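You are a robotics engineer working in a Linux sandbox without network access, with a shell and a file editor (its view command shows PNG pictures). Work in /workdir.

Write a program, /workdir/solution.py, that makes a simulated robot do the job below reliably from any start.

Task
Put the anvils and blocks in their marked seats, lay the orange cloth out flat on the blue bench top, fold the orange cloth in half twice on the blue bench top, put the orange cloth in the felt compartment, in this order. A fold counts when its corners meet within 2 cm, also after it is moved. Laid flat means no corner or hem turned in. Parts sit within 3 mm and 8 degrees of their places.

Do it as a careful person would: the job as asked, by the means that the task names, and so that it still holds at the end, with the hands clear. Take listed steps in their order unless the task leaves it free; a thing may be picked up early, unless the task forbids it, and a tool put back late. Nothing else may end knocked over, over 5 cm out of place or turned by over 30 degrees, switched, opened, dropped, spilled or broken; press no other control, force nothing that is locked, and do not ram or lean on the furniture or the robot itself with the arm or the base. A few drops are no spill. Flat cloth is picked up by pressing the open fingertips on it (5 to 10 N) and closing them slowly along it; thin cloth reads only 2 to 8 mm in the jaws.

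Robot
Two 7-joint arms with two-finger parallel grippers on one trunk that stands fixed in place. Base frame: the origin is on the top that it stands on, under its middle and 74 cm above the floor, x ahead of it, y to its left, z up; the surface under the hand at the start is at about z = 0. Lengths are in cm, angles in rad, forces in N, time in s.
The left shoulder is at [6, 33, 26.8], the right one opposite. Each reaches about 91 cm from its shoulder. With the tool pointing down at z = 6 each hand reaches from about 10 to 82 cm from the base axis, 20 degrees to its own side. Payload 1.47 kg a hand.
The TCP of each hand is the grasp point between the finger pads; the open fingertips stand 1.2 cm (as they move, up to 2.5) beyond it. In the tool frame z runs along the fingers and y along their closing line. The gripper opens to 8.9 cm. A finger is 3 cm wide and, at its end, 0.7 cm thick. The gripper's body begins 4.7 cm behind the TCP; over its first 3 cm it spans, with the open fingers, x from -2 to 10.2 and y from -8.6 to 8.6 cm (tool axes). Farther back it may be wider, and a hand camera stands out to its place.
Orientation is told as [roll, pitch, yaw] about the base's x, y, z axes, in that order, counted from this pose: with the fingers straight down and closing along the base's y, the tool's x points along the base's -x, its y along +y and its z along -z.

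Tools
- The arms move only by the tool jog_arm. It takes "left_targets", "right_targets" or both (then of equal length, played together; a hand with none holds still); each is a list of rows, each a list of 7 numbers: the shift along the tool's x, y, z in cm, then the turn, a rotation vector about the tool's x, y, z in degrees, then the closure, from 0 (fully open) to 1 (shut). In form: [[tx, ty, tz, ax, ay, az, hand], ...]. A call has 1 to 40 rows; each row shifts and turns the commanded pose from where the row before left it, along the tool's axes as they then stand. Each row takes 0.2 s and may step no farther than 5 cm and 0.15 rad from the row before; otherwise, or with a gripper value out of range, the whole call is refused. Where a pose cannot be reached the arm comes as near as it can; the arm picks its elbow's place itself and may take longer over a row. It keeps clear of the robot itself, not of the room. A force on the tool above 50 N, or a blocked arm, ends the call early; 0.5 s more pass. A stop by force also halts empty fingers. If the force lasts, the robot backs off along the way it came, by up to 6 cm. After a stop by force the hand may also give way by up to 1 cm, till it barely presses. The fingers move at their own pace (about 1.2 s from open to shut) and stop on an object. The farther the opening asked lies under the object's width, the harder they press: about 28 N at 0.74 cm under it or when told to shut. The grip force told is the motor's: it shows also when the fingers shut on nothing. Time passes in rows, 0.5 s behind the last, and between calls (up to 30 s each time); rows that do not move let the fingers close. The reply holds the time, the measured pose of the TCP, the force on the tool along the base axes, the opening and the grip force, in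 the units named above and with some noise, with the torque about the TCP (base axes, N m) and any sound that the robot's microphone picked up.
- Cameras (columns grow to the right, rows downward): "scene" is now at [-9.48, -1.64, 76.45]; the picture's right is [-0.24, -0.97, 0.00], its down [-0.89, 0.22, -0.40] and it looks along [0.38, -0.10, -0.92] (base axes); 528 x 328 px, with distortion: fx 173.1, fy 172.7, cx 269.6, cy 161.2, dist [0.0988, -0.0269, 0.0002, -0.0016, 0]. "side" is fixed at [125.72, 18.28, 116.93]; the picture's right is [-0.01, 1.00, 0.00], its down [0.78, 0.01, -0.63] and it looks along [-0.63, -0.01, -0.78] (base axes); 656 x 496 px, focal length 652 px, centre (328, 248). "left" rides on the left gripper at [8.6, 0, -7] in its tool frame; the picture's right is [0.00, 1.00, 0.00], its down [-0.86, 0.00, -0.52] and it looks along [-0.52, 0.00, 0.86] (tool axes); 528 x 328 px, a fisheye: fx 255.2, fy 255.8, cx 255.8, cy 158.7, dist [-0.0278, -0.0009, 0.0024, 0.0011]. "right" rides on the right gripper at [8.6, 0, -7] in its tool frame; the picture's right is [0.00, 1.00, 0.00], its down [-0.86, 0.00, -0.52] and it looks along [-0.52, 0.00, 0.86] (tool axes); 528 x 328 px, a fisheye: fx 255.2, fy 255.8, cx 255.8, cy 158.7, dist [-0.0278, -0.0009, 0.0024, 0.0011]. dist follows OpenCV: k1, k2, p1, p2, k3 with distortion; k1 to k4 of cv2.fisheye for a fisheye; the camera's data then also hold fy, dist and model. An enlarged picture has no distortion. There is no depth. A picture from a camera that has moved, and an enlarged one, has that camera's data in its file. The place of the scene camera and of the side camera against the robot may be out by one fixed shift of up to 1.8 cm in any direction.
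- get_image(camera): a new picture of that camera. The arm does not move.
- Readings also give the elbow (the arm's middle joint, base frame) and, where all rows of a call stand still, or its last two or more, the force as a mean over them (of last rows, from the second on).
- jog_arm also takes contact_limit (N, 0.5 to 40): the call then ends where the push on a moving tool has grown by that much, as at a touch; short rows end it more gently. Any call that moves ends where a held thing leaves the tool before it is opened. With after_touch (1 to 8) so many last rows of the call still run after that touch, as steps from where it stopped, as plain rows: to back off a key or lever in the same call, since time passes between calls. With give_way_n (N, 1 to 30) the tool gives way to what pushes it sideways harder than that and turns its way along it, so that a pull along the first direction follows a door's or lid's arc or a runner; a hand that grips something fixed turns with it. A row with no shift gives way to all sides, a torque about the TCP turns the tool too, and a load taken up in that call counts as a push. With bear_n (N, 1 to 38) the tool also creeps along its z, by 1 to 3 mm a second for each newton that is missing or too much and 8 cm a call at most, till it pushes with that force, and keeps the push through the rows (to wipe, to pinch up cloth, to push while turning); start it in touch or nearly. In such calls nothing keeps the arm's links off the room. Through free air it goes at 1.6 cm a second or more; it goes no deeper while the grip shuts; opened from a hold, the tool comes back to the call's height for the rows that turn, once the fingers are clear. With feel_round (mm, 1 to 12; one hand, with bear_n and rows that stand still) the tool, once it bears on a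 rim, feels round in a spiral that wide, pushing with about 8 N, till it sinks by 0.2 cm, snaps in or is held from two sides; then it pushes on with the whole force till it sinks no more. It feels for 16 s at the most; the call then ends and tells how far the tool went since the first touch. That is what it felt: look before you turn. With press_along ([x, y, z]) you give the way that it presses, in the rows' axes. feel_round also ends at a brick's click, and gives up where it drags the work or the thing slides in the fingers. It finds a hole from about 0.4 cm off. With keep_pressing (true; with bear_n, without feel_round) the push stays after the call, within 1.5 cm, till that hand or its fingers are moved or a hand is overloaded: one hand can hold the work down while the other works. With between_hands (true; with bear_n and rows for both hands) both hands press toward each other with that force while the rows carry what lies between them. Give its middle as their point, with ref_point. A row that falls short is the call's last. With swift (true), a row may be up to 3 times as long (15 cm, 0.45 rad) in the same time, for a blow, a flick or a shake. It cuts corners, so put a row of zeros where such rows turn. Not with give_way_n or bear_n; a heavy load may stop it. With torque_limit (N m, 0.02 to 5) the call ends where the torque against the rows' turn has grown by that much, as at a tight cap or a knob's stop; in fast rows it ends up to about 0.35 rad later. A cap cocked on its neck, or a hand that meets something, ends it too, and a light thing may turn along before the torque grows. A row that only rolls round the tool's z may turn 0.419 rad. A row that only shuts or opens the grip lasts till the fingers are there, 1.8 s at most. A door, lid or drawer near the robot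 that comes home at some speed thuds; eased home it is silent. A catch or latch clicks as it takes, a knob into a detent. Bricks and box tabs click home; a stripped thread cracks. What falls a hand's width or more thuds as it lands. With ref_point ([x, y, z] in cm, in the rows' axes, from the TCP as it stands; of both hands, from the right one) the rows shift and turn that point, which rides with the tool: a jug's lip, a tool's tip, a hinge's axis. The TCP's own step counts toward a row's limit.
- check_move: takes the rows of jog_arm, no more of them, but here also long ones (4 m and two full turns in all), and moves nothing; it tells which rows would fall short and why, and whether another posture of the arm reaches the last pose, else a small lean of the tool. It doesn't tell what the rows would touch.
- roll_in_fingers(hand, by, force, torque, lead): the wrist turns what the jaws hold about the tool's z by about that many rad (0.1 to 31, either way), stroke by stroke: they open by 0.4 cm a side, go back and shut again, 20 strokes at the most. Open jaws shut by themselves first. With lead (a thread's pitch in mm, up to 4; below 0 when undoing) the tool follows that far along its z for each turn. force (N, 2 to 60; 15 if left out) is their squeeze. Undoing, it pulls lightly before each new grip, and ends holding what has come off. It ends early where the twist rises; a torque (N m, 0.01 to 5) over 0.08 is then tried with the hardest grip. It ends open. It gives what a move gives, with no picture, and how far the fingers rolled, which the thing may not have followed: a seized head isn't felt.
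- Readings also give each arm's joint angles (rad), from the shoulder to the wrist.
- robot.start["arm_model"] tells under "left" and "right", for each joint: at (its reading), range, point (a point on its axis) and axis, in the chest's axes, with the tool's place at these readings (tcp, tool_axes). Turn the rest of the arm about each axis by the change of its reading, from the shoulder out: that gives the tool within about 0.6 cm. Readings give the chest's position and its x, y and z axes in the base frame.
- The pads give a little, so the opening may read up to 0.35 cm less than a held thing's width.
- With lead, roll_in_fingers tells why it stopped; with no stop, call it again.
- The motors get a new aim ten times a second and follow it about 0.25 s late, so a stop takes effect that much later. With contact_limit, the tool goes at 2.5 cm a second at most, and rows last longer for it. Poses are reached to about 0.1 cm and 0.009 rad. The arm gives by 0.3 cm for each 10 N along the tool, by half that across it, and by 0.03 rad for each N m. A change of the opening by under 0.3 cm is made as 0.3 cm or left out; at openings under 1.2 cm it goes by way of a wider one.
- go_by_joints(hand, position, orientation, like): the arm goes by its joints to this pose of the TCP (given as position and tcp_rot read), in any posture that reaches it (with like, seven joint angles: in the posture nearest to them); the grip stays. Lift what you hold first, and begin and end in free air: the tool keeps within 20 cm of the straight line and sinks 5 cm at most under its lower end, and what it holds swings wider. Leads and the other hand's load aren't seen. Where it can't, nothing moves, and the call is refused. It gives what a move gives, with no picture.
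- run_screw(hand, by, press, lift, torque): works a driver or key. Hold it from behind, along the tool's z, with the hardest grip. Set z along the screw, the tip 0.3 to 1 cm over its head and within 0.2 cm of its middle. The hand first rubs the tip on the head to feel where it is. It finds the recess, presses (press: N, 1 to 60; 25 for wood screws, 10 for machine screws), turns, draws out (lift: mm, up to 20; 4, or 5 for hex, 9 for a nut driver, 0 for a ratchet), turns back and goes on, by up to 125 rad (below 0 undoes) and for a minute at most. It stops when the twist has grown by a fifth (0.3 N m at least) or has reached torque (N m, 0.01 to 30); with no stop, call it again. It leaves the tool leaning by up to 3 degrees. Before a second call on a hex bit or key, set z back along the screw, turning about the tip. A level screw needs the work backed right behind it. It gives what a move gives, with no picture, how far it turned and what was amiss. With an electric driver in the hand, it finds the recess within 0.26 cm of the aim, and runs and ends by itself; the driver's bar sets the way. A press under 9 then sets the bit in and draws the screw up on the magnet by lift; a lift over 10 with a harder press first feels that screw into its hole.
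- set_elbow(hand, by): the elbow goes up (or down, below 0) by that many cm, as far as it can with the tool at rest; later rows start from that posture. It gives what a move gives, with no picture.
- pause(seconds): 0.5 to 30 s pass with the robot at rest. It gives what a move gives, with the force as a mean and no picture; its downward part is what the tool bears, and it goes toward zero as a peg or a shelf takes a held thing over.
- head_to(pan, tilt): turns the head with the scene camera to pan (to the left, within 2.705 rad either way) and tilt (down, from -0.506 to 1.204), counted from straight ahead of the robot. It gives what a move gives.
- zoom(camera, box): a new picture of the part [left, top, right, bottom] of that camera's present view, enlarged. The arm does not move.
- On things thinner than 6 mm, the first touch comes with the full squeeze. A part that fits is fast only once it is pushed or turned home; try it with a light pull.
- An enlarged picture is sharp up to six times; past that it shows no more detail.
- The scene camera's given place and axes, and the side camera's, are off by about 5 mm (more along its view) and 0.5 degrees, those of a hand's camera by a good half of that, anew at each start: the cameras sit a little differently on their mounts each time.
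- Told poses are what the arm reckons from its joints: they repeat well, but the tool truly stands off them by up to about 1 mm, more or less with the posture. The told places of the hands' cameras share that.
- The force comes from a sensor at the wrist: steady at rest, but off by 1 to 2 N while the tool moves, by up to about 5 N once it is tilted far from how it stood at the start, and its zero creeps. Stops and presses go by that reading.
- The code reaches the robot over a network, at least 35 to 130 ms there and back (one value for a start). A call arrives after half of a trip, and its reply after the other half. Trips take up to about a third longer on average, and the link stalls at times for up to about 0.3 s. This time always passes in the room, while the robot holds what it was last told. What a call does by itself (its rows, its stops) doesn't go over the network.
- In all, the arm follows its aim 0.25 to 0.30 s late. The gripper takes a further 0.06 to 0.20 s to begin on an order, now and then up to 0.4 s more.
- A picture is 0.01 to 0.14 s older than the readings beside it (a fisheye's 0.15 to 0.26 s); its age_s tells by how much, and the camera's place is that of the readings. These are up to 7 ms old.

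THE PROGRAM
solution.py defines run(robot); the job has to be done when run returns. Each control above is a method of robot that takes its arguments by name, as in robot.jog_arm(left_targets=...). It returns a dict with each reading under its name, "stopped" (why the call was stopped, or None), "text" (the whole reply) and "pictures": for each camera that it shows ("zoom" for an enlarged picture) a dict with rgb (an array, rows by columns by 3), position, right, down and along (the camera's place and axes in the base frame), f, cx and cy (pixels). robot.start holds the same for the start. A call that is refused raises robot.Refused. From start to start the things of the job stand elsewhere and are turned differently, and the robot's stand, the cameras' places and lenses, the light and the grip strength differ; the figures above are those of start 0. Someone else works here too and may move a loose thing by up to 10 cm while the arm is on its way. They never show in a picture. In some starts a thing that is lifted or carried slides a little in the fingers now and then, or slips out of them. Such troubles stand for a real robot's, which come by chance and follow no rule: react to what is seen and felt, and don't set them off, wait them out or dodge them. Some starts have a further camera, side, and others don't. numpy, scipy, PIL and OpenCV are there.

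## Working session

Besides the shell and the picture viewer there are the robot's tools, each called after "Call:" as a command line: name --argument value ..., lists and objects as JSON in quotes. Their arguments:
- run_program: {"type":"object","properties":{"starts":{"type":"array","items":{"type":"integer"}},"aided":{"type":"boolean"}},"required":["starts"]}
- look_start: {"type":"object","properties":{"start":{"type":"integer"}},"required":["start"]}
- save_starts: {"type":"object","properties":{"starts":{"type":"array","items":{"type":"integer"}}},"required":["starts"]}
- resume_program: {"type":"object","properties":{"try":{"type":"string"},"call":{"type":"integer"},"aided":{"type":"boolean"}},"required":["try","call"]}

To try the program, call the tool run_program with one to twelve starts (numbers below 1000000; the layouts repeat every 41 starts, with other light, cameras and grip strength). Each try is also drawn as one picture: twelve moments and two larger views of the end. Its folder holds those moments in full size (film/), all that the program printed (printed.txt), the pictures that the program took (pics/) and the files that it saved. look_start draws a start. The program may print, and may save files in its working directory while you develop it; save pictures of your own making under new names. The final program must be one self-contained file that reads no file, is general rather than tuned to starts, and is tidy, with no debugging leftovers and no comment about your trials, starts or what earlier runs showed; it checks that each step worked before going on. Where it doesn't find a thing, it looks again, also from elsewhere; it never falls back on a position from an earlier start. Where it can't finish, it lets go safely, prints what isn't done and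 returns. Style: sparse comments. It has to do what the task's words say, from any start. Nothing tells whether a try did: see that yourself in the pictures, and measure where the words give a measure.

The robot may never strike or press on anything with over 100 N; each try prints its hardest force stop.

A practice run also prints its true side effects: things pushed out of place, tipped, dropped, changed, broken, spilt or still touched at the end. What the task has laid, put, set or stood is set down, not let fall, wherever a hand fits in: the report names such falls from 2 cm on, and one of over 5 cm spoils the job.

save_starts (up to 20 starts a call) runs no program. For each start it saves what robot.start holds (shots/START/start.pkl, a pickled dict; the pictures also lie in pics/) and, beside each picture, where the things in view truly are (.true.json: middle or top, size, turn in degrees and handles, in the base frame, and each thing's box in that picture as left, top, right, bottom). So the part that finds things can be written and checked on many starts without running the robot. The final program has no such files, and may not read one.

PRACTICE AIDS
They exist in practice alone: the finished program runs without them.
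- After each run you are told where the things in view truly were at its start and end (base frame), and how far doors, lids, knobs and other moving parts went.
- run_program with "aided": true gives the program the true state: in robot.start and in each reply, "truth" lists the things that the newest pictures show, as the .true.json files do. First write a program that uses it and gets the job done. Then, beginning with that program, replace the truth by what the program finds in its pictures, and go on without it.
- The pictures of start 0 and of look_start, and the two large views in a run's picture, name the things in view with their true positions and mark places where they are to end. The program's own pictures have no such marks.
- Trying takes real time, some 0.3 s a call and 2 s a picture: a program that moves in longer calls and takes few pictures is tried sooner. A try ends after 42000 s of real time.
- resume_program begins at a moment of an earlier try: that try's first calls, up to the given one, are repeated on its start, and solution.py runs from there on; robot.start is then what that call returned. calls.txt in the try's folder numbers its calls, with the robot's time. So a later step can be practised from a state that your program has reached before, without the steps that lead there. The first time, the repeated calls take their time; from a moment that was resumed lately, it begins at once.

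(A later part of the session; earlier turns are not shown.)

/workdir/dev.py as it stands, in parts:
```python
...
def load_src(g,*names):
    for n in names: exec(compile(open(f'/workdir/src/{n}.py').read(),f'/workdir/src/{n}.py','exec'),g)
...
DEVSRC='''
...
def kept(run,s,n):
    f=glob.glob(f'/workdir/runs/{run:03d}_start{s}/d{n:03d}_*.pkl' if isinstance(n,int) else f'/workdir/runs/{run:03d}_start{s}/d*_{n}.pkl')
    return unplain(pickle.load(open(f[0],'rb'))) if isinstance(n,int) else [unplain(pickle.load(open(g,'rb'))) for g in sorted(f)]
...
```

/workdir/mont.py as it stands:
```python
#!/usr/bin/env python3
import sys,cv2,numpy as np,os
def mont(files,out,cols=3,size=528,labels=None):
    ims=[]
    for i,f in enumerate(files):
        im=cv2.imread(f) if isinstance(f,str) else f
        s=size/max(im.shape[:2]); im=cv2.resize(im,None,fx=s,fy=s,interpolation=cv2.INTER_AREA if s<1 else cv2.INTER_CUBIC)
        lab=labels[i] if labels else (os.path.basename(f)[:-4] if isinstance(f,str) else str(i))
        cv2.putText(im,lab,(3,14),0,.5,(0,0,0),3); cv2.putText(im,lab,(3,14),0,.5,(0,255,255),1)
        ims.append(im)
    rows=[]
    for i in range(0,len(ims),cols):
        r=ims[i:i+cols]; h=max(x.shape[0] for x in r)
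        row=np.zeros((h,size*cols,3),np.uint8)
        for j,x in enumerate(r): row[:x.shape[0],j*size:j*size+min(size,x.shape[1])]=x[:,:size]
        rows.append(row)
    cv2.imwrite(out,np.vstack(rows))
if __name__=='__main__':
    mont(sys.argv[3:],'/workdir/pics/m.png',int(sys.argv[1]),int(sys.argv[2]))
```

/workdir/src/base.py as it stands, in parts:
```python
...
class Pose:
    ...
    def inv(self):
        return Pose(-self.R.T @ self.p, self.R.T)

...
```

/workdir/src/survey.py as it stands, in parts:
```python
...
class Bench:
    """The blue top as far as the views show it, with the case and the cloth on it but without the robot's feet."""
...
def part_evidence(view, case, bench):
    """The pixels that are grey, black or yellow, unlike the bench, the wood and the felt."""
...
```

```bash
cd /workdir; cat src/parts.py
```

```text
def shoulder_height(name):
    """The level, in a part's own frame, that is flush with the case's top when it is seated."""
    return CASE_TOP - SEATS[name][2]


def grasps(name):
    """Ways to hold a part: the tool's pose in the part's frame, the width, and the share of its side under the pads."""
    body = SHAPES[name].solids[0]
    low, high = shoulder_height(name), body.pose.p[2] + body.half[2]
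    side = np.stack(np.meshgrid(np.linspace(-1, 1, 7) * (0.3 if body.round else 1.3), 0, np.linspace(low, high, 9)), -1)
    for pitch in np.radians(np.arange(-180, 180, 7.5)):
        R = turn([0, pitch, 0]) @ TOOL_DOWN
        corner = 1.55 * abs(np.sin(pitch))
        for x in np.arange(-1.5, 1.6, 0.3):
            tips = Pose([x, 0, low + corner + 0.14 if abs(pitch) < 1.6 else high - corner - 0.25], R)
            on_pad = tips.inv()(side)
            cover = np.mean((np.abs(on_pad[..., 0]) < 1.45) & (on_pad[..., 2] < 0)) - 0.03 * abs(x)
            if cover > 0.35 and (abs(x) < 0.7 or corner > 0.3):
                for spin in spins(24 if body.round else 4, 2 * np.pi):
                    width = 2 * (body.half[0] if body.round else np.abs(spin[:, 1]) @ body.half)
                    yield Pose(R=spin) @ tips_at(tips.p, R, width), round(width, 1), cover


def awkwardness(R):
    return (np.pi - tilt_of(R)) ** 2 + 2 * min(R[2, 0], 0) ** 2 + 2 * R[2, 1] ** 2


class Seating:
    """Puts the anvils and the blocks in their seats."""

    def __init__(self, site):
        self.site, self.rig = site, site.rig
        self.parts, self.seated, self.doubted, self.failed = {}, {}, {}, []
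        self.take_in(site.measure("right", site.views_of_parts))

    def take_in(self, views):
        site, self.views = self.site, views
        site.views += views[::2]
        site.bench = Bench(site.views, site.case)
        seated = {name: site.case @ pose for name, pose in self.seated.items()}
        self.parts = find_parts(views, site.case, site.bench, list(SHAPES), seated)
        debug("found", self, views)

    def search(self, name, last_seen):
        spots = [self.site.case([u, v, 2]) for u, v in ((1, -12), (20, -14), (-14, -12), (5, 8))]
        for middle in ([] if last_seen is None else [at_height(last_seen + spots[0], 4) / 2]) + spots:
            views = self.site.views_of_parts(middle=middle)
            self.site.refit("right", views)
            self.take_in(views)
            if name in self.parts:
                return
        raise Trouble(f"the {name} was not found")

    def obstacles(self, name):
        others = [s for other, pose in self.parts.items() if other != name for s in SHAPES[other].placed(pose)]
        return CASE.placed(self.site.case) + others

    def note_if_seated(self, name, pose, case):
        local = case.inv() @ pose
        turned = 0 if SHAPES[name] is FLAT_ANVIL else wrap(2 * heading(local.R[:, 0])) / 2
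        debug("seat error", name, local.p - SEATS[name], np.degrees([tilt_of(local.R), turned]))
        if norm(local.p - SEATS[name]) < 0.26 and max(tilt_of(local.R), abs(turned)) < np.radians(5):
            self.seated[name] = local
        return name in self.seated

    def at_rest(self, name, pose):
        """The measured pose, set right by what the part stands in or on."""
        shape, case = SHAPES[name], self.site.case
        upright = turn(UP * heading(pose.R[:, 0]))
        for stand in STANDS:
            place = case(stand.pose([0, 0, stand.half[2] - shoulder_height(name)]))
            if shape is not BLOCK and norm(pose.p - place) < 0.6 and tilt_of(pose.R) < 0.2:
                return Pose(place, upright)
        if shape is BLOCK and tilt_of(pose.R) < 0.08:
            pose = Pose(pose.p, upright)
        rises = [z for z in np.arange(-0.2, 0.45, 0.04) if gap(CASE.placed(case), pose(shape.points) + UP * z) > 0.01]
        return pose.shifted(UP * rises[0]) if rises and rises[0] > -0.2 else pose

    def free_felt(self, name):
        spots = self.site.case(FELT + np.array([[0, 0, 0], [5, 0, 0], [-5, 0, 0], [0, 5, 0]]))
        return max(spots, key=lambda spot: min([7] + [norm(p.p - spot) for n, p in self.parts.items() if n != name]))

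    def goals(self, name):
        """Lists of poses to take the part to, best first: its seat, else the felt, to be gripped anew there."""
        shape, case = SHAPES[name], self.site.case
        ways = {FLAT_ANVIL: 6, VEE_ANVIL: 2, BLOCK: 1}[shape]
        yield [case @ Pose(SEATS[name], spin) for spin in spins(ways, 2 * np.pi)]
        for tilt in (0, 90) if shape is BLOCK else (0, 68, 90):
            if tilt == 0 or np.radians(tilt + 10) < tilt_of(self.parts[name].R):
                R = turn([0, np.radians(tilt), 0])
                yield [Pose(self.free_felt(name) - UP * (shape.points @ R[2]).min(), spin @ R) for spin in spins(8, 2 * np.pi)]

    def options(self, name, goals):
        rig, holds, options = self.rig, [], []
        for grasp, width, cover in grasps(name):
            pick = self.parts[name] @ grasp
            if max(pick.R[2, 2], (goals[0].R @ grasp.R)[2, 2]) < -0.47 and abs(pick.R[2, 1]) < 0.6:
                repeats = sum(norm(pick.p - f.p) < 2 and np.trace(pick.R.T @ f.R) > 2.7 for f in self.failed)
                cost = awkwardness(pick.R) + 1.6 * awkwardness(goals[0].R @ grasp.R) - 1.5 * cover + repeats
                holds.append((cost, grasp, pick, width))
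        for cost, grasp, pick, width in sorted(holds, key=lambda hold: hold[0])[:1000]:
            for goal, hand in product(goals, HANDS):
                place = goal @ grasp
                twists = [rig.wrist_turn(hand, pose) for pose in (pick, place)]
                spans = [norm((pose([0, 0, -25]) - rig.shoulder[hand])[:2]) for pose in (pick, place)]
                if max(map(abs, twists)) < 2.75 and 13 < min(spans) and max(spans) < 72:
                    strain = (0.04 * abs(twists[0] - twists[1]) + 0.2 * sum(max(abs(t) - 2.2, 0) for t in twists)
                              + 0.05 * sum(max(24 - s, s - 64, 0) for s in spans) + 0.5 * (hand == "left"))
                    options.append((cost + strain, hand, pick, place, width, goal))
        return sorted(options, key=lambda option: option[0])

    def plan(self, name):
        """The easiest free way to take the part on: hand, tool pose, width, opening and the part's goal."""
        rig, obstacles, skins, rooms = self.rig, self.obstacles(name) + ROBOT_FEET, {}, {}

        def room(pose, width, rise=0.0):
            if width not in skins:
                skins[width] = gripper_points(width)
            if (pose, width, rise) not in rooms:
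                rooms[pose, width, rise] = gap(obstacles, withdrawn(pose, rise)(skins[width]))
            return rooms[pose, width, rise]

        for goals in self.goals(name):
            options, beyond = self.options(name, goals), []
            for spare, margin in ((2.0, 0.13), (1.2, 0.1), (0.7, 0.03)):
                for cost, hand, pick, place, width, goal in options:
                    if spare > 1 and cost > options[0][0] + 1.6 / spare:
                        break
                    if any(room(pick, width + w, z) < margin for w, z in ((0, 0), (spare + 0.3, 0), (spare / 2, 0), (spare, 1.5))):
                        continue
                    if any(room(place, width + w, z) < m for w, z, m in ((0, 0, 0.03), (1.1, 0, 0.03), (1.1, 0.5, 0.25))):
                        continue
                    if any(h == hand and np.trace(a.T @ pick.R) + np.trace(b.T @ place.R) > 5.75 for h, a, b in beyond):
                        continue
                    rig.park(OTHER[hand])
                    if rig.reaches(hand, rig.route(hand, pick) + [pick.shifted(UP * 7), place.shifted(UP * 4), place]):
                        debug("plan", name, hand, cost, options[0][0], spare, len(options), np.degrees(np.pi - np.array([tilt_of(pick.R), tilt_of(place.R)])), width, self.site.case.inv()(goal.p))
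                        return hand, pick, width, width + spare, goal
                    beyond.append((hand, pick.R, place.R))

    def drag_clear(self, name):
        """Press the shut fingers on a part that is hemmed in, and draw it to where it has more room."""
        rig, pose = self.rig, self.parts[name]
        top = at_height(pose.p, pose(SHAPES[name].points)[:, 2].max())
        walls = [s for s in self.obstacles(name) + ROBOT_FEET if s.pose.p[2] + s.half[2] > pose.p[2]]
        ways = [top + np.outer([0.3, 1.5, 2.5], spin[0]) for spin in spins(16, 2 * np.pi)]
        way = max(ways, key=lambda way: np.min([s.distance(way) for s in walls] + [self.site.bench.depth(way)], 0).sum())
        tools = [tips_at(top, spin @ TOOL_DOWN) for spin in spins(12, 2 * np.pi)]
        tool = max((t for t in tools if abs(rig.wrist_turn("right", t)) < 2.6), key=lambda t: gap(walls, t(gripper_points(0))))
        rig.park("left")
        rig.travel("right", tool.shifted(4 * UP), 0.0)
        rig.move({"right": tool.shifted(-1.2 * UP)}, step=0.3, contact_limit=4)
        debug("drag", name, self.site.case.inv()(way), rig.pose("right").p - tool.p, rig.force("right"))
        if -0.9 < rig.pose("right").p[2] - tool.p[2] < 0.4:
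            rig.move({"right": rig.pose("right").shifted(way[-1] - top)}, step=0.25, bear_n=4)
        self.let_go("right")

    def doubt(self, name):
        """Note a doubt about the part's place; tells whether it has been found at that place before."""
        former, self.doubted[name] = self.doubted.get(name, np.inf), self.parts[name].p
        return norm(former - self.parts[name].p) < 0.4

    def confirm(self, name, hand):
        """Look at the part from close by; it may have been moved since it was found."""
        shape, pose, screens = SHAPES[name], self.parts[name], self.obstacles(name)
        view = self.rig.close_up(hand, pose.p, 4.5)
        seen, agreement = fit_pose([view], shape, pose, screens)
        debug("confirm", name, view, pose, seen, agreement)
        moved = norm(np.cross(seen.p - pose.p, unit(pose.p - view.pose.p))) > 0.5
        if agreement < 0.4 and not self.doubt(name) or agreement < 0.2 or moved:
            raise Trouble(f"the {name} is no longer where it was")
        return self.at_rest(name, fit_pose([view] + self.views, shape, pose, screens, slack=[0.01] + [0.1] * len(self.views))[0])

    def pick_up(self, name, hand, pick, width, opening):
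        """Grip the part; gives its pose in the tool's frame."""
        rig = self.rig
        rig.travel(hand, withdrawn(pick, 5.5), FULL_OPEN - 1)
        pose = self.confirm(name, hand)
        pick = pick.shifted(pose.p - self.parts[name].p)
        self.failed.append(pick)
        rig.move({hand: withdrawn(pick, 4.5)}, opening, rest=2)
        rig.move({hand: pick}, step=0.45, contact_limit=6)
        if norm(rig.pose(hand).p - pick.p) > 0.35:
            raise Trouble(f"the fingers did not get round the {name}")
        rig.grip(hand, width - 1.0, rows=6, rest=2)
        debug("gripped", name, rig.width(hand), width, rig.force(hand))
        if abs(rig.width(hand) - width + 0.15) > 0.4:
            raise Trouble(f"the {name} is not properly in the fingers")
        held = rig.pose(hand).inv() @ pose
        squeezed = (pick.inv() @ self.parts[name]).R[1] if SHAPES[name] is BLOCK else unit(held.R[1] * [1, 1, 0])
        return Pose(held.p * [1, 0, 1], turn(np.cross(held.R @ squeezed, [0, 1, 0])) @ held.R)

    def carry(self, name, hand, held, goal):
        rig, obstacles = self.rig, self.obstacles(name)
        width, here, there = rig.width(hand), rig.pose(hand), goal @ held.inv()
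        points = np.vstack([gripper_points(width), held(SHAPES[name].points)])
        for height in np.arange(max(here.p[2] + 2.8, there.p[2]), 25, 0.5):
            route = [Pose(at_height(end.p, height), end.R) for end in (here, here, there, there)]
            if all(gap(obstacles, pose(points)) > 1.2 for leg in rig.path(hand, route, 1.5, 0.15)[1:] for pose in leg):
                break
        arrived = rig.move({hand: [here.shifted(UP * z) for z in (0.3, 0.9, 1.8)] + route + [there]}, step=2.5, swing=0.11, rest=2)
        if not arrived or rig.width(hand) < width - 0.45:
            raise Trouble(f"the {name} did not stay in the fingers")

    def look_at_seat(self, name, hand, pose):
        """A close picture of the part at its seat, and the case's pose as that picture shows it."""
        view = self.rig.close_up(hand, pose.p, 7.5)
        screens = self.obstacles(name)[len(CASE.solids):] + SHAPES[name].placed(pose)
        case, agreement = fit_pose([view], SEAT_ROW, self.site.case, screens, freedom=np.eye(6)[[0, 1, 2, 5]])
        debug("seat row", name, view, self.site.case, case, agreement)
        return view, case if agreement > 0.55 else None

    def aim(self, name, hand, held, goal):
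        """See how the part sits in the fingers; gives that and the goal, both as the camera has them."""
        shape, tool = SHAPES[name], self.rig.pose(hand)
        pose = tool @ held
        view, case = self.look_at_seat(name, hand, pose)
        if case is None:
            return held, None
        axes = [tool.R[:, 1]] + [pose.R[:, 2]] * (shape is VEE_ANVIL)
        freedom = np.vstack([np.eye(6)[:3], *[np.pad(axis, (3, 0)) for axis in axes]])
        seen, agreement = fit_pose([view], shape, pose, freedom=freedom)
        if agreement < SURE:
            guesses = [Pose(pose.p - UP * drop + tool.R[:, 0] * aside, turn(axes[0] * swing) @ pose.R)
                       for drop in (0, 0.5, 1.0) for aside in (-0.4, 0, 0.4) for swing in (-0.2, 0, 0.2)]
            seen, agreement = max((fit_pose([view], shape, g, freedom=freedom) for g in guesses), key=lambda fit: fit[1])
        debug("in hand", name, view, pose, seen, agreement)
        if agreement < 0.35:
            return held, goal
        return tool.inv() @ seen, case @ self.site.case.inv() @ goal

    def lower(self, hand, target):
        """Straight down until the part bears; gives how far above the target the tool has stopped."""
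        here = self.rig.pose(hand)
        self.rig.move({hand: Pose(at_height(here.p, target.p[2] - 0.25), here.R)}, step=0.25, contact_limit=10)
        debug("lowered", self.rig.pose(hand).p - target.p, self.rig.force(hand), self.rig.width(hand))
        return self.rig.pose(hand).p[2] - target.p[2]

    def ease_in(self, hand, radius):
        """Small circles under a light push, so that the seat's chamfer guides the part in."""
        here = self.rig.pose(hand)
        circles = [here.shifted(level(4 * np.pi * s) * radius - UP * 0.4 * min(2 * s, 1)) for s in np.arange(1, 17) / 16]
        self.rig.move({hand: circles + [here.shifted(-UP * 0.4)]}, rest=2)
        debug("eased", self.rig.pose(hand).p - here.p, self.rig.force(hand))

    def insert(self, name, hand, held, goal):
        rig = self.rig
        depth = shoulder_height(name) - SHAPES[name].foot
        self.carry(name, hand, held, goal.shifted(UP * (depth + 0.9)))
        for attempt in range(3):
            held, seat = self.aim(name, hand, held, goal)
            if seat is None:
                break
            target = seat @ held.inv()
            above = target.shifted(UP * (depth + 0.4))
            correction = norm((above.p - rig.pose(hand).p)[:2]) + 4 * norm(rotvec(above.R.T @ rig.pose(hand).R))
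            rig.move({hand: above}, step=0.5, swing=0.05, rest=3)
            if correction > 0.7 and attempt == 0:
                continue
            left = self.lower(hand, target)
            for radius in (0.14, 0.24):
                if left > 0.3:
                    self.ease_in(hand, radius)
                    left = self.lower(hand, target)
            if not self.holds(hand):
                raise Trouble(f"the {name} did not stay in the fingers")
            if left < 0.45 * depth:
                return
            rig.move({hand: rig.pose(hand).shifted(UP * (depth + 0.8 - left))}, step=0.5, rest=2)
        self.set_down(name, hand, held, Pose(self.free_felt(name) - UP * SHAPES[name].foot, goal.R))
        self.let_go(hand)
        raise Trouble(f"the {name} did not go into its seat")

    def set_down(self, name, hand, held, goal):
        self.carry(name, hand, held, goal.shifted(UP * 1.2))
        self.lower(hand, goal @ held.inv())

    def holds(self, hand):
        return self.rig.width(hand) > self.rig.opening[hand] + 0.4

    def let_go(self, hand):
        rig = self.rig
        if self.holds(hand):
            rig.grip(hand, rig.width(hand) + 1.2, rows=6, rest=2)
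        rig.move({hand: [withdrawn(rig.pose(hand), z) for z in (0.3, 1.0, 4.0)]}, step=1.5, rest=2)

    def transfer(self, name):
        rig = self.rig
        self.parts[name] = self.at_rest(name, self.parts[name])
        plan = self.plan(name)
        if not plan:
            if self.doubt(name):
                self.drag_clear(name)
            raise Trouble(f"there was no free way to grip the {name}")
        hand, pick, width, opening, goal = plan
        final = norm(goal.p - self.site.case(SEATS[name])) < 1
        try:
            held = self.pick_up(name, hand, pick, width, opening)
            (self.insert if final else self.set_down)(name, hand, held, goal)
        except Trouble:
            if self.holds(hand):
                rig.move({hand: Pose(at_height(rig.pose(hand).p, 2), rig.pose(hand).R)}, step=0.4, contact_limit=5)
            raise
        finally:
            self.let_go(hand)
        self.failed.pop()
        self.parts[name] = goal
        if final:
            rig.grip(hand, FULL_OPEN - 1)
            self.check_seat(name, hand, goal)

    def check_seat(self, name, hand, goal):
        """One picture tells little about distance, so a small miss along the line of sight is let pass."""
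        view, case = self.look_at_seat(name, hand, goal)
        if case:
            goal = case @ self.site.case.inv() @ goal
            seen, agreement = fit_pose([view], SHAPES[name], goal, self.obstacles(name))
            debug("seated", name, view, goal, seen, agreement)
            sight = unit(goal.p - view.pose.p)
            if agreement > SURE:
                self.note_if_seated(name, seen.shifted(sight * np.clip((goal.p - seen.p) @ sight, -0.4, 0.4)), case)

    def run(self):
        tries, last_seen = dict.fromkeys(SHAPES, 0), {}
        while len(self.seated) < len(SHAPES):
            name = min((n for n in SHAPES if n not in self.seated), key=lambda n: tries[n] // 3)
            if tries[name] >= 9:
                raise Trouble("not seated: " + ", ".join(n for n in SHAPES if n not in self.seated))
            tries[name] += 1
            try:
                if name not in self.parts:
                    self.search(name, last_seen.get(name))
                if not self.note_if_seated(name, self.parts[name], self.site.case):
                    self.transfer(name)
            except Trouble as trouble:
                print(f"{trouble}; trying again")
                debug("TROUBLE", str(trouble))
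            if name in self.parts and name not in self.seated:
                last_seen[name] = self.parts.pop(name).p


def withdrawn(tool, distance):
    """The tool raised in the plane of its pads."""
    return tool.shifted(unit(UP - tool.R[:, 1] * tool.R[2, 1]) * distance)
```

```bash
cd /workdir; grep -v "jog:\|check:" runs/037_start105/log.txt | cut -c1-260 | head -70; cat runs/037_start105/printed.txt
```

```text
[18 22] calibrated: left [ 0.12  0.02 -0.3 ] [-0.17  0.28  0.08] [27.72 -1.49  0.  ] 44.94 0.77
[39 49] calibrated: right [-0.26 -0.11 -0.22] [-0.29  0.15  0.17] [27.65 -1.32  0.  ] 44.89 0.73
[39 94] candidate: [14.96  3.89  2.2 ] [1. 0. 0.] {'fla': 0.28, 'ste': 0.23, 'vee': 0.22}
[39 118] candidate: [14.97  1.62  2.2 ] [0.99 0.   0.  ] {'fla': 0.28, 'ste': 0.16, 'vee': 0.3}
[39 132] candidate: [15.24  5.87  2.2 ] [0.99 0.   0.  ] {'fla': 0.24, 'ste': 0.25, 'vee': 0.23}
[39 137] candidate: [14.7  -4.32  2.2 ] [0.97 0.   0.  ] {'fla': 0.23, 'ste': 0.21, 'vee': 0.3}
[39 141] candidate: [14.69 -0.36  2.2 ] [0.97 0.   0.  ] {'fla': 0.32, 'ste': 0.22, 'vee': 0.25}
[39 142] candidate: [ -0.82 -23.86   2.2 ] [0.   0.01 0.96] {'bra': 0.87}
[39 147] candidate: [14.41 -2.34  2.2 ] [0.96 0.   0.  ] {'fla': 0.31, 'ste': 0.34, 'vee': 0.3}
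[39 150] candidate: [14.42 -6.3   2.2 ] [0.96 0.   0.  ] {'fla': 0.32, 'ste': 0.23, 'vee': 0.28}
[39 154] candidate: [14.42 -8.56  2.2 ] [0.95 0.   0.  ] {'fla': 0.39, 'ste': 0.26, 'vee': 0.32}
[39 154] found: #1 ('bra', ([ -1.09, -23.72,   0.83]), 1)
[90 199] calibrated: right [-0.23 -0.13 -0.18] [-0.31  0.11  0.18] [27.65 -1.31  0.  ] 44.88 0.72
[90 206] candidate: [ -0.82 -23.86   2.2 ] [0.   0.01 0.95] {'bra': 0.86}
[90 211] candidate: [14.11  4.74  2.2 ] [0.9 0.  0. ] {'fla': 0.27, 'ste': 0.26, 'vee': 0.29}
[90 215] candidate: [14.12  2.47  2.2 ] [0.89 0.   0.  ] {'fla': 0.37, 'ste': 0.29, 'vee': 0.33}
[90 220] candidate: [14.39  6.72  2.2 ] [0.86 0.   0.  ] {'fla': 0.25, 'ste': 0.29, 'vee': 0.27}
[90 224] candidate: [13.84  0.49  2.2 ] [0.82 0.   0.  ] {'fla': 0.27, 'ste': 0.42, 'vee': 0.32}
[90 227] candidate: [ -3.66 -18.21   3.4 ] [0.12 0.67 0.  ] {'vee': 0.81}
[90 229] candidate: [13.84 -1.77  2.2 ] [0.76 0.   0.  ] {'fla': 0.39, 'ste': 0.53}
[90 230] candidate: [ 13.87 -15.91   2.2 ] [0.71 0.   0.  ] {'fla': 0.29}
[90 231] candidate: [ 13.87 -13.65   2.2 ] [0.7 0.  0. ] {'fla': 0.35}
[90 231] found: #2 ('bra', ([ -1.1 , -23.72,   0.79]), 1) ('vee', ([ -3.53, -18.09,   3.49]), 1) ('ste', ([11.19, -1.95,  1.04]), 19)
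[140 278] calibrated: right [-0.28 -0.15 -0.18] [-0.36  0.16  0.12] [27.63 -1.31  0.  ] 44.97 0.63
[140 291] candidate: [ -0.28 -23.86   2.2 ] [0.01 0.   0.71] {'bra': 0.64}
[140 295] candidate: [14.14  1.89  2.2 ] [0.66 0.   0.  ] {'fla': 0.58, 'ste': 0.45, 'vee': 0.29}
[140 299] candidate: [14.42 -7.45  2.2 ] [0.66 0.   0.  ] {'ste': 0.35, 'vee': 0.24}
[140 302] candidate: [ 11.88 -21.87   2.2 ] [0.58 0.07 0.  ] {'ste': 0.36, 'vee': 0.18}
[140 306] candidate: [14.14 -0.38  2.2 ] [0.64 0.   0.  ] {'ste': 0.35, 'vee': 0.29}
[140 310] candidate: [14.14 -9.43  2.2 ] [0.64 0.   0.  ] {'ste': 0.39, 'vee': 0.24}
[140 313] candidate: [ 14.15 -18.48   2.2 ] [0.63 0.   0.  ] {'ste': 0.39, 'vee': 0.32}
[140 316] candidate: [ 14.14 -12.26   2.2 ] [0.63 0.   0.  ] {'ste': 0.39, 'vee': 0.4}
[140 320] candidate: [ 14.14 -15.65   2.2 ] [0.63 0.   0.  ] {'ste': 0.36, 'vee': 0.35}
[140 320] found: #3 ('bra', ([ -1.15, -23.7 ,   0.72]), 2) ('fla', ([11.04,  2.33,  0.62]), 73)
[140 320] seat error: flat anvil [19.04 12.73 -3.33] [73.16  0.  ]
[140 322] TROUBLE: there was no free way to grip the flat anvil
[191 369] calibrated: right [-0.26 -0.06 -0.22] [-0.24  0.16  0.14] [27.6  -1.31  0.  ] 44.94 0.70
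[191 379] candidate: [ -1.12 -23.58   2.2 ] [0.   0.   0.95] {'bra': 0.75}
[191 384] candidate: [13.84  4.44  2.2 ] [0.71 0.   0.  ] {'fla': 0.49, 'ste': 0.49, 'vee': 0.32}
[191 386] candidate: [ -3.39 -17.92   3.4 ] [0.14 0.57 0.  ] {'vee': 0.78}
[191 388] candidate: [14.13  1.33  2.2 ] [0.69 0.   0.  ] {'ste': 0.26}
[191 389] candidate: [13.83 11.79  2.2 ] [0.69 0.   0.  ] {'ste': 0.49}
[191 389] found: #4 ('bra', ([ -1.13, -23.71,   0.69]), 1) ('fla', ([11.08,  4.5 ,  2.17]), 79) ('vee', ([ -3.51, -18.13,   3.5 ]), 0) ('ste', ([11.2 , 12.14,  1.14]), 29)
[191 389] seat error: flat anvil [19.08 14.9  -1.78] [79.36  0.  ]
[191 404] plan: flat anvil right 1.21 1.06 2.00 2287 [27.4 52.5] 4.00 [ -8.   -10.4    3.95]
[218 411] confirm: #5 flat anvil shift [ 0.06 -0.06  0.09] turn [ 7.89 -8.99 -4.86] 0.11 seen-true [-19.07  17.24  -0.74] tilt 67.40 2 yaw -41.00
[220 413] TROUBLE: the flat anvil is no longer where it was
[236 434] calibrated: right [-0.3  -0.06 -0.23] [-0.24  0.18  0.14] [27.62 -1.32  0.  ] 44.93 0.73
[236 445] candidate: [ -1.11 -23.58   2.2 ] [0.   0.   0.95] {'bra': 0.73}
[236 449] candidate: [14.12  4.16  2.2 ] [0.7 0.  0. ] {'fla': 0.36, 'ste': 0.32, 'vee': 0.29}
[236 453] candidate: [13.83 11.8   2.2 ] [0.7 0.  0. ] {'fla': 0.46, 'ste': 0.55, 'vee': 0.34}
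[236 456] candidate: [13.84  8.4   2.2 ] [0.68 0.   0.  ] {'fla': 0.43, 'vee': 0.28}
[236 459] candidate: [ -3.95 -17.92   3.4 ] [0.12 0.56 0.  ] {'vee': 0.75}
[236 460] candidate: [13.84  2.18  2.2 ] [0.68 0.   0.  ] {'fla': 0.49}
[236 460] found: #6 ('bra', ([ -1.11, -23.75,   0.77]), 3) ('ste', ([11.19, 12.22,  1.  ]), 23) ('vee', ([ -3.53, -18.13,   3.48]), 1) ('fla', ([11.13,  2.04,  1.74]), 80)
[236 460] seat error: flat anvil [19.13 12.44 -2.21] [79.96  0.  ]
[236 482] plan: flat anvil right 1.56 1.09 2.00 2237 [28.  52.5] 4.00 [ -8.   -10.4    3.95]
[270 488] confirm: #7 flat anvil shift [-0.06 -0.06  0.07] turn [-4.08  4.8  -2.32] 0.21 seen-true [-17.4   15.53  -1.2 ] tilt 86.25 2 yaw -41.00
[272 490] TROUBLE: the flat anvil is no longer where it was
[272 490] seat error: vee anvil [-0.93 -7.73 -0.82] [ 0.75 -0.01]
[272 491] plan: vee anvil right -1.32 -1.32 2.00 3186 [0. 0.] 3.40 [ -2.6 -10.4   4.3]
[278 496] confirm: #8 vee anvil shift [-0.01 -0.09  0.14] turn [0.73 0.03 0.06] 0.88 seen-true [-0.06  0.07  0.14] tilt 0.73 0 yaw 45.00
[284 504] gripped: vee anvil 3.35 3.40 [0.  0.3 0.2]
[288 509] seat row: #9 vee anvil shift [-0.01 -0.09  0.05] turn [ 0.    0.   -0.02] 0.92
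[288 509] in hand: #10 vee anvil shift [-0.06 -0.08  0.02] turn [-0.38 -0.11 -0.18] 0.81 seen-true [-0.08  0.04  0.01] tilt 0.20 0 yaw 45.00
[292 515] lowered: [ 0.05 -0.    0.11] [-0.4 -0.3  0.2] 3.31
[298 521] seat row: #11 vee anvil shift [ 0.01 -0.07  0.03] turn [ 0.    0.   -0.02] 0.93
[298 521] seated: #12 vee anvil shift [ 0.06 -0.02  0.04] turn [ 0.73 -0.08  2.27] 0.86 seen-true [-0.01  0.09  0.07] tilt 0.74 0 yaw 48.00
[298 521] seat error: vee anvil [ 0.04 -0.03 -0.01] [0.74 2.27]
[298 521] seat error: steel block [ 8.39 22.37 -3.4 ] [23.48  1.17]
there was no free way to grip the flat anvil; trying again
the flat anvil is no longer where it was; trying again
the flat anvil is no longer where it was; trying again
there was no free way to grip the steel block; trying again
there was no free way to grip the steel block; trying again
there was no free way to grip the steel block; trying again
the flat anvil is no longer where it was; trying again
the flat anvil is no longer where it was; trying again
there was no free way to grip the flat anvil; trying again
there was no free way to grip the steel block; trying again
there was no free way to grip the steel block; trying again
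there was no free way to grip the steel block; trying again
there was no free way to grip the flat anvil; trying again
there was no free way to grip the flat anvil; trying again
the flat anvil is no longer where it was; trying again
there was no free way to grip the steel block; trying again
there was no free way to grip the steel block; trying again
there was no free way to grip the steel block; trying again
Stopped: not seated: flat anvil, steel block. Not done: seating the anvils and blocks, laying the cloth out flat, folding it twice, putting it in the felt compartment.
```

```bash
cd /workdir; cat src/survey.py
```

```text
class Plan:
    """A square grid over the bench, as seen from above."""

    def __init__(self, middle, half, cell):
        self.corner, self.cell = np.asarray(middle[:2], float) - half, cell
        xy = self.corner + pixel_grid([int(2 * half / cell) + 1] * 2) * cell
        self.points = np.dstack([xy, np.zeros(xy.shape[:2])])

    def cells(self, points):
        return (np.asarray(points)[..., :2] - self.corner) / self.cell

    def places(self, cells):
        return np.insert(self.corner + np.asarray(cells, float) * self.cell, 2, 0, -1)

    def paint(self, view, image, z=0.0):
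        """The image laid on the level z, and which cells it covers."""
        points = self.points + UP * z
        seen = in_sight(view, points)
        return sample(image.astype(np.float32), view.project(points)) * seen, seen


def clearance(mask, cell):
    """How far each cell lies inside the mask; negative outside it."""
    return np.float32(ndimage.distance_transform_edt(mask) - ndimage.distance_transform_edt(~mask)) * cell


def is_orange(rgb):
    hue, saturation, value = colours(rgb)
    return ((hue < 42) | (hue > 345)) & (saturation > 0.3) & (value > 0.06)


class Bench:
    """The blue top as far as the views show it, with the case and the cloth on it but without the robot's feet."""

    def __init__(self, views, case):
        self.plan = plan = Plan(case.p, 85, 0.5)
        top, seen = 0, 0
        for view in views:
            hue, saturation, _ = colours(view.rgb)
            blue = (hue > 185) & (hue < 245) & (saturation > 0.11)
            painted, covered = plan.paint(view, blue | (is_orange(view.rgb) & (saturation > 0.45)))
            weight = (view.f[0] / norm(plan.points - view.pose.p)) ** 2
            top, seen = top + painted * weight, seen + covered * weight
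        board = BOARD.placed(case).distance(plan.points) < 2.5
        pieces = ndimage.label(ndimage.binary_opening((top > 0.5 * seen) | board, iterations=2))[0]
        top = pieces == np.bincount(pieces[board]).argmax()
        self.map = clearance(clearance(top, plan.cell) > -4, plan.cell) - 4

    def depth(self, points):
        return sample(self.map, self.plan.cells(points))


def part_evidence(view, case, bench):
    """The pixels that are grey, black or yellow, unlike the bench, the wood and the felt."""
    hue, saturation, value = colours(view.rgb)
    red, green, blue = np.moveaxis(blur(view.rgb, 0.8) + 6, -1, 0)
    warmth = (red - blue) / (red + blue)
    pixels = pixel_grid(view.size)
    on_top = case.inv()(view.on_level(pixels, CASE_TOP))
    label = (np.abs(on_top[..., 1] - LABELS[0, 1]) < 0.65) & (np.abs(on_top[..., 0]) < 10.2)
    ground = view.on_level(pixels, 0)
    on_bench = bench.depth(ground) > 0.5
    if on_bench.mean() < 0.02:
        return np.zeros(view.rgb.shape, np.float32)
    cool, light = min(np.percentile(warmth[on_bench], 20), -0.12), np.median(value[on_bench])
    plain = green < 1.08 * np.maximum(red, blue)
    dark = plain & (value < 0.55 * light) & (np.abs(warmth) < 0.13)
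    grey = plain & ~dark & (warmth > 0.4 * cool) & (warmth < 0.09)
    gold = np.minimum(red, green) - blue
    wood = (BOARD.placed(case).distance(ground) < 0.1) & (hue > 25) & (hue < 65)
    yellow = (hue > 34) & (hue < 70) & (gold > (1.4 * np.percentile(gold[wood], 80) if wood.sum() > 3000 else 60))
    fair = ~label & ~hidden([*view.fingers, *ROBOT_FEET], view.pose.p, ground[::2, ::2], 0.2).repeat(2, 0).repeat(2, 1)
    return np.dstack([grey * np.where(on_bench, 1, 0.3), dark, yellow]).astype(np.float32) * fair[..., None]


def edge_responses(view, middle, scale, half):
    """A patch round middle at scale pixels per cm: its axes, and how strongly edges of 8 directions show in it."""
    sight = unit(middle - view.pose.p)
    right = unit(np.cross(view.pose.R[:, 1], sight))
    axes = np.array([right, np.cross(sight, right)])
    places = middle + (pixel_grid([2 * half + 1] * 2) - half) @ axes / scale
    shrink = view.f[0] / norm(middle - view.pose.p) / scale
    tone = sample(np.sqrt(blur(view.rgb, max(0.6, 0.5 * shrink)) + 8), view.project(places))
    gx, gy = (cv2.Scharr(tone, -1, *d) / 32 for d in ((1, 0), (0, 1)))
    xx, yy, xy = (gx * gx).sum(-1), (gy * gy).sum(-1), (gx * gy).sum(-1)
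    strength, angle = np.sqrt(xx + yy), 0.5 * np.arctan2(2 * xy, xx - yy)
    across = np.dstack([np.cos(angle), np.sin(angle)]) * 1.5
    beside = [sample(strength, pixel_grid(strength.shape) + s * across) for s in (1, -1)]
    crest = np.clip((strength - 0.5 * (beside[0] + beside[1])) / 0.25, 0, 1) * (strength > np.maximum(*beside))
    maps = np.array([blur(cv2.dilate(np.float32(crest * np.cos(angle - k * np.pi / 8) ** 10), np.ones((2, 2))), 0.8)
                     for k in range(8)])
    return axes, (maps - 0.7 * blur(maps.mean(0), 3)) * in_sight(view, places)


def search_poses(views, shape, rotations, middle, span, screens, keep):
    """The best poses, among these rotations and shifts of up to span from middle."""
    scale = 8.0
    reach = int(span * 1.8 * scale)
    half = reach + int(3.4 * scale)
    steps = np.arange(-span, span + 0.01, 0.16)
    shifts = np.stack(np.meshgrid(steps, steps, steps), -1).reshape(-1, 3)
    shifts = shifts[np.min([s.distance(middle + shifts) for s in screens] + [middle[2] + shifts[:, 2]], 0) > -0.5]
    patches = []
    for view in views:
        axes, maps = edge_responses(view, middle, scale, half)
        rays = middle + shifts - view.pose.p
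        flat = (rays @ axes.T) * (norm(middle - view.pose.p) ** 2 / (rays @ (middle - view.pose.p)))[:, None]
        column, row = np.clip(np.round(flat * scale).astype(int) + reach, 0, 2 * reach).T
        windows = np.lib.stride_tricks.sliding_window_view(maps, (2 * reach + 1,) * 2, (1, 2))
        patches.append((view.pose.p, axes, windows, row * (2 * reach + 1) + column))
    results = []
    for R in rotations:
        total, count = np.zeros(len(shifts), np.float32), 0
        for eye, axes, windows, index in patches:
            points, tangents = shape.outline((eye - middle) @ R)
            rays = points @ R.T + middle - eye
            flat = (rays @ axes.T) * (norm(middle - eye) ** 2 / (rays @ (middle - eye)))[:, None]
            column, row = (np.round(flat * scale).astype(int) + half - reach).T
            direction = np.round((heading(axes @ R @ tangents.T) + np.pi / 2) * 8 / np.pi).astype(int) % 8
            total += windows[direction, row, column].sum(0).ravel()[index]
            count += len(points) + 25
        total[middle[2] + shifts[:, 2] + (shape.points @ R[2]).min() < -0.4] = -1
        best = total.argmax()
        results.append((total[best] / count, Pose(middle + shifts[best], R)))
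    return [pose for _, pose in sorted(results, key=lambda r: -r[0])[:keep]]


def locate(views, shape, middle, screens):
    """The pose in which a shape lies near middle, whichever way up, and how well the views agree with it."""
    views = [v for v in views if in_sight(v, middle, 10)]
    distinct = []
    for view in sorted(views, key=lambda v: -v.f[0] * in_sight(v, middle + VEE_BODY.points * 1.5).mean() ** 4):
        if all(norm(view.pose.p - other.pose.p) > 3 for other in distinct):
            distinct.append(view)
    if len(distinct) < 2:
        return Pose(middle), 0.0
    if shape is BLOCK:
        rotations = [tilt @ spin for tilt in tilts(11, 34) for spin in spins(20)]
        rotations += [spin @ turn(axis * np.pi / 2) for axis in np.eye(3)[:2] for spin in spins(20)]
        guesses = search_poses(distinct, shape, rotations, middle, 1.9, screens, 12)
    else:
        guesses = search_poses(distinct, VEE_BODY if shape is VEE_ANVIL else shape, tilts(11.25), middle, 1.9, screens, 10)
    if shape is VEE_ANVIL:
        guesses = [search_poses(distinct, shape, [g.R @ spin for spin in spins(14)], g.p, 0.4, screens, 1)[0] for g in guesses]
        guesses += search_poses(distinct, shape, [t @ spin for t in tilts(11, 12) for spin in spins(14)], middle, 1.9, screens, 4)
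    fits = [fit_pose(distinct, shape, guess, screens, (0.3, 0.2, 0.2, 0.12)) for guess in guesses]
    return fit_pose(distinct, shape, max(fits, key=lambda fit: fit[1])[0], screens)


def silhouette(view, shape, pose):
    mask = np.zeros(view.rgb.shape[:2], np.uint8)
    corners = cv2.convexHull(np.clip(view.project(pose(shape.points * 1.1)), -3e3, 3e3).astype(np.int32))
    return cv2.fillConvexPoly(mask, corners, 1) > 0


def right_way_round(views, pose):
    """Of the four poses in which a block has the same outline, the one that puts its lettering where it is seen."""
    def lettering(option):
        points = option(np.dstack([*np.meshgrid(np.linspace(-1.15, 1.15, 47), np.linspace(-1.8, -1.1, 15)), np.full((15, 47), 0.9)]))
        patches = [np.log(sample(v.rgb, v.project(points)).mean(-1) + 10) for v in views
                   if in_sight(v, points).all() and unit(v.pose.p - option.p) @ option.R[:, 2] > 0.3]
        return np.mean([np.abs(blur(p, 1) - blur(p, 6)).mean() for p in patches] or 0.028)

    return max((Pose(pose.p, pose.R * signs) for signs in ([1, 1, 1], [-1, -1, 1], [1, -1, -1], [-1, 1, -1])), key=lettering)


def find_parts(views, case, bench, wanted, known):
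    """Poses of the wanted parts: the strongest patch of part-like pixels is explained first, and so on."""
    screens = CASE.placed(case)
    evidence = [part_evidence(view, case, bench) for view in views]
    plan = Plan(case([0, -10, 0]), 36, 0.4)
    on_bench = bench.depth(plan.points) > -0.5
    levels = (1.6, 2.4, 3.2, 4.0, 4.8)
    sights = [[(v.project(plan.points + UP * z), in_sight(v, plan.points + UP * z)) for v in views] for z in levels]
    found = dict(known)
    for _ in range(len(wanted) + 5):
        missing = [name for name in wanted if name not in found]
        if not missing:
            break
        for view, image in zip(views, evidence):
            for name, pose in found.items():
                image[silhouette(view, SHAPES[name], pose)] = 0
        votes = np.array([blur(sum(sample(image, pixels) * seen[..., None] for image, (pixels, seen) in zip(evidence, row))
                               / np.maximum(sum(seen for _, seen in row), 0.6 * len(views))[..., None], 1.8) for row in sights])
        peak = np.unravel_index((votes.sum(-1) * on_bench).argmax(), votes.shape[:3])
        grey, dark, yellow = votes[peak]
        if grey + dark + yellow < 0.12:
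            break
        middle = at_height(plan.points[peak[1:]], np.clip(levels[peak[0]] - 0.5, 2.2, 3.4))
        on_bench &= norm(plan.points - at_height(middle, 0)) > 1.8
        likeness = {"brass block": 2 * yellow - 0.1, "vee anvil": 2 * dark + 0.2 * grey - yellow,
                    "steel block": grey - yellow, "flat anvil": grey + 0.3 * dark - yellow}
        others = screens + [s for name, pose in found.items() for s in SHAPES[name].placed(pose)]
        fits = {}
        for name in sorted(missing, key=lambda n: -likeness[n]):
            if likeness[name] > 0 and not any(fit[1] > SURE for fit in fits.values()):
                fits[name] = locate(views, SHAPES[name], middle, others)
        debug("candidate", case.inv()(middle), votes[peak], {n[:3]: round(float(f[1]), 2) for n, f in fits.items()})
        name = max(fits, key=lambda n: fits[n][1], default=None)
        if name and fits[name][1] > LIKELY:
            found[name] = right_way_round(views, fits[name][0]) if SHAPES[name] is BLOCK else fits[name][0]
    return found


class Site:
    """The case and the bench round it, as the hand cameras have measured them."""

    def __init__(self, rig):
        self.rig = rig
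        self.case = self.spot_case()
        self.views = self.measure("left", self.views_of_case)
        self.bench = Bench(self.views, self.case)

    def spot_case(self):
        rig, spots = self.rig, [np.array([32.0, y, 0]) for y in (0, 25, -15)]
        for pan in (None, -0.7, 0.0, 0.7):
            if pan is not None:
                rig.note(rig.robot.head_to(pan=pan, tilt=1.1))
            felt = find_felt(rig.picture("scene"))
            if felt is not None:
                spots.insert(0, felt)
                break
        rig.park("right")
        for spot in spots:
            for swing in (1.0, 2.2):
                rig.travel("left", camera_pose(spot, 40, heading(spot - rig.shoulder["left"]) + swing, 0.35))
                case = rough_case(rig.close_up("left", spot, 24))
                if case:
                    return case
        raise Trouble("the anvil case was not found")

    def refit(self, hand, views):
        """Take the camera's calibration and the case's place from the views, if they show enough of the case."""
        for guess in (self.case, rough_case(views[0])):
            mount, case, agreement = calibrate(views, guess or self.case)
            debug("calibrated", hand, mount.p, np.degrees(rotvec(mount.R)), case.p, np.degrees(heading(case.R[:, 0])), agreement)
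            if agreement > 0.4:
                self.rig.mount[hand], self.case = mount, case
                return True
            for view in views:
                view.pose = view.told @ self.rig.mount[hand]
        return False

    def measure(self, hand, take_views):
        for turned in (0.0, 0.25, -0.25):
            views = take_views(turned)
            if self.refit(hand, views):
                return views
        raise Trouble(f"the {hand} camera could not be calibrated")

    def views_of_case(self, turned=0.0):
        self.rig.park("right")
        views = []
        for yaw in np.radians([-45, 60, 180]) + heading(self.case.R[:, 0]) + turned:
            self.rig.travel("left", camera_pose(self.case([0, -5, 3]), 34, yaw, 0.42), FULL_OPEN)
            views.append(self.rig.close_up("left", self.case([0, -3, 3]), 17))
        return views

    def views_of_parts(self, turned=0.0, middle=None):
        self.rig.park("left")
        middle = self.case([1, -12, 2]) if middle is None else middle
        views = []
        for yaw, slant in np.radians([(-90, 8), (-175, 32), (-270, 32), (-335, 28)]):
            yaw += heading(self.case.R[:, 0]) + turned
            self.rig.travel("right", camera_pose(middle - 3 * self.case.R[:, 1] + 4 * level(yaw), 38, yaw, slant), FULL_OPEN)
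            views += [self.rig.close_up("right", middle, 25), self.rig.close_up("right", middle - 4 * self.case.R[:, 1], 15)]
        return views
```

```bash
cd /workdir; python - <<'E'
from dev import *
load_src(globals(),"base","shapes","vision","survey"); exec(DEVSRC)
d=kept(37,105,1)
print(len(d['views']))
for t in d['truth']: print(t['name'], d['case'].inv()(t['centre']).round(1))
ims=[cv2.resize(v.rgb[...,::-1],(380,380)) for v in d['views']]
ims+=[np.zeros_like(ims[0])]*(-len(ims)%4)
cv2.imwrite('pics/m.png',np.vstack([np.hstack(ims[i:i+4]) for i in range(0,len(ims),4)]))
E
```

```text
8
flat anvil [ 12.4 -21.2   3. ]
vee anvil [ -3.6 -18.3   3.5]
steel hardness block [-12.9 -18.1   2.1]
brass hardness block [ -1.1 -23.9   0.9]
orange cloth [38.3 -6.2  2.1]Traceback (most recent call last):
  File "<stdin>", line 5, in <module>
KeyError: 'centre'
```

View /workdir/pics/m.png

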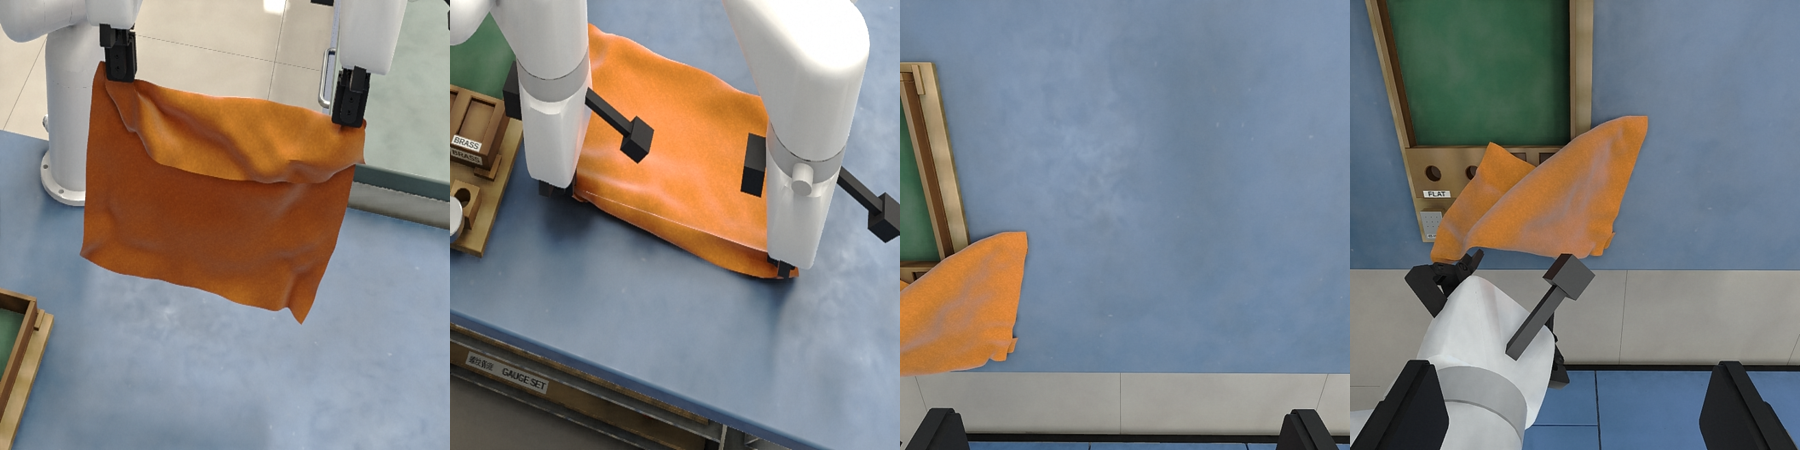

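```bash
cd /workdir; cat > t35.py <<'E'
from dev import *
load_src(globals(),"base","shapes","vision","survey"); exec(DEVSRC)
debug=lambda *a:None
d=kept(int(sys.argv[1]),int(sys.argv[2]),int(sys.argv[3]))
b=Bench(d['views'],d['case'])
vs=d['views'][::2]
ims=[cv2.resize(v.rgb[...,::-1],(400,400)) for v in vs]+[cv2.resize(np.uint8(part_evidence(v,d['case'],b)*255),(400,400)) for v in vs]
cv2.imwrite('pics/m.png',np.vstack([np.hstack(ims[i:i+4]) for i in range(0,len(ims),4)]))
E
python t35.py 37 105 1
```

```text
(no output)
```

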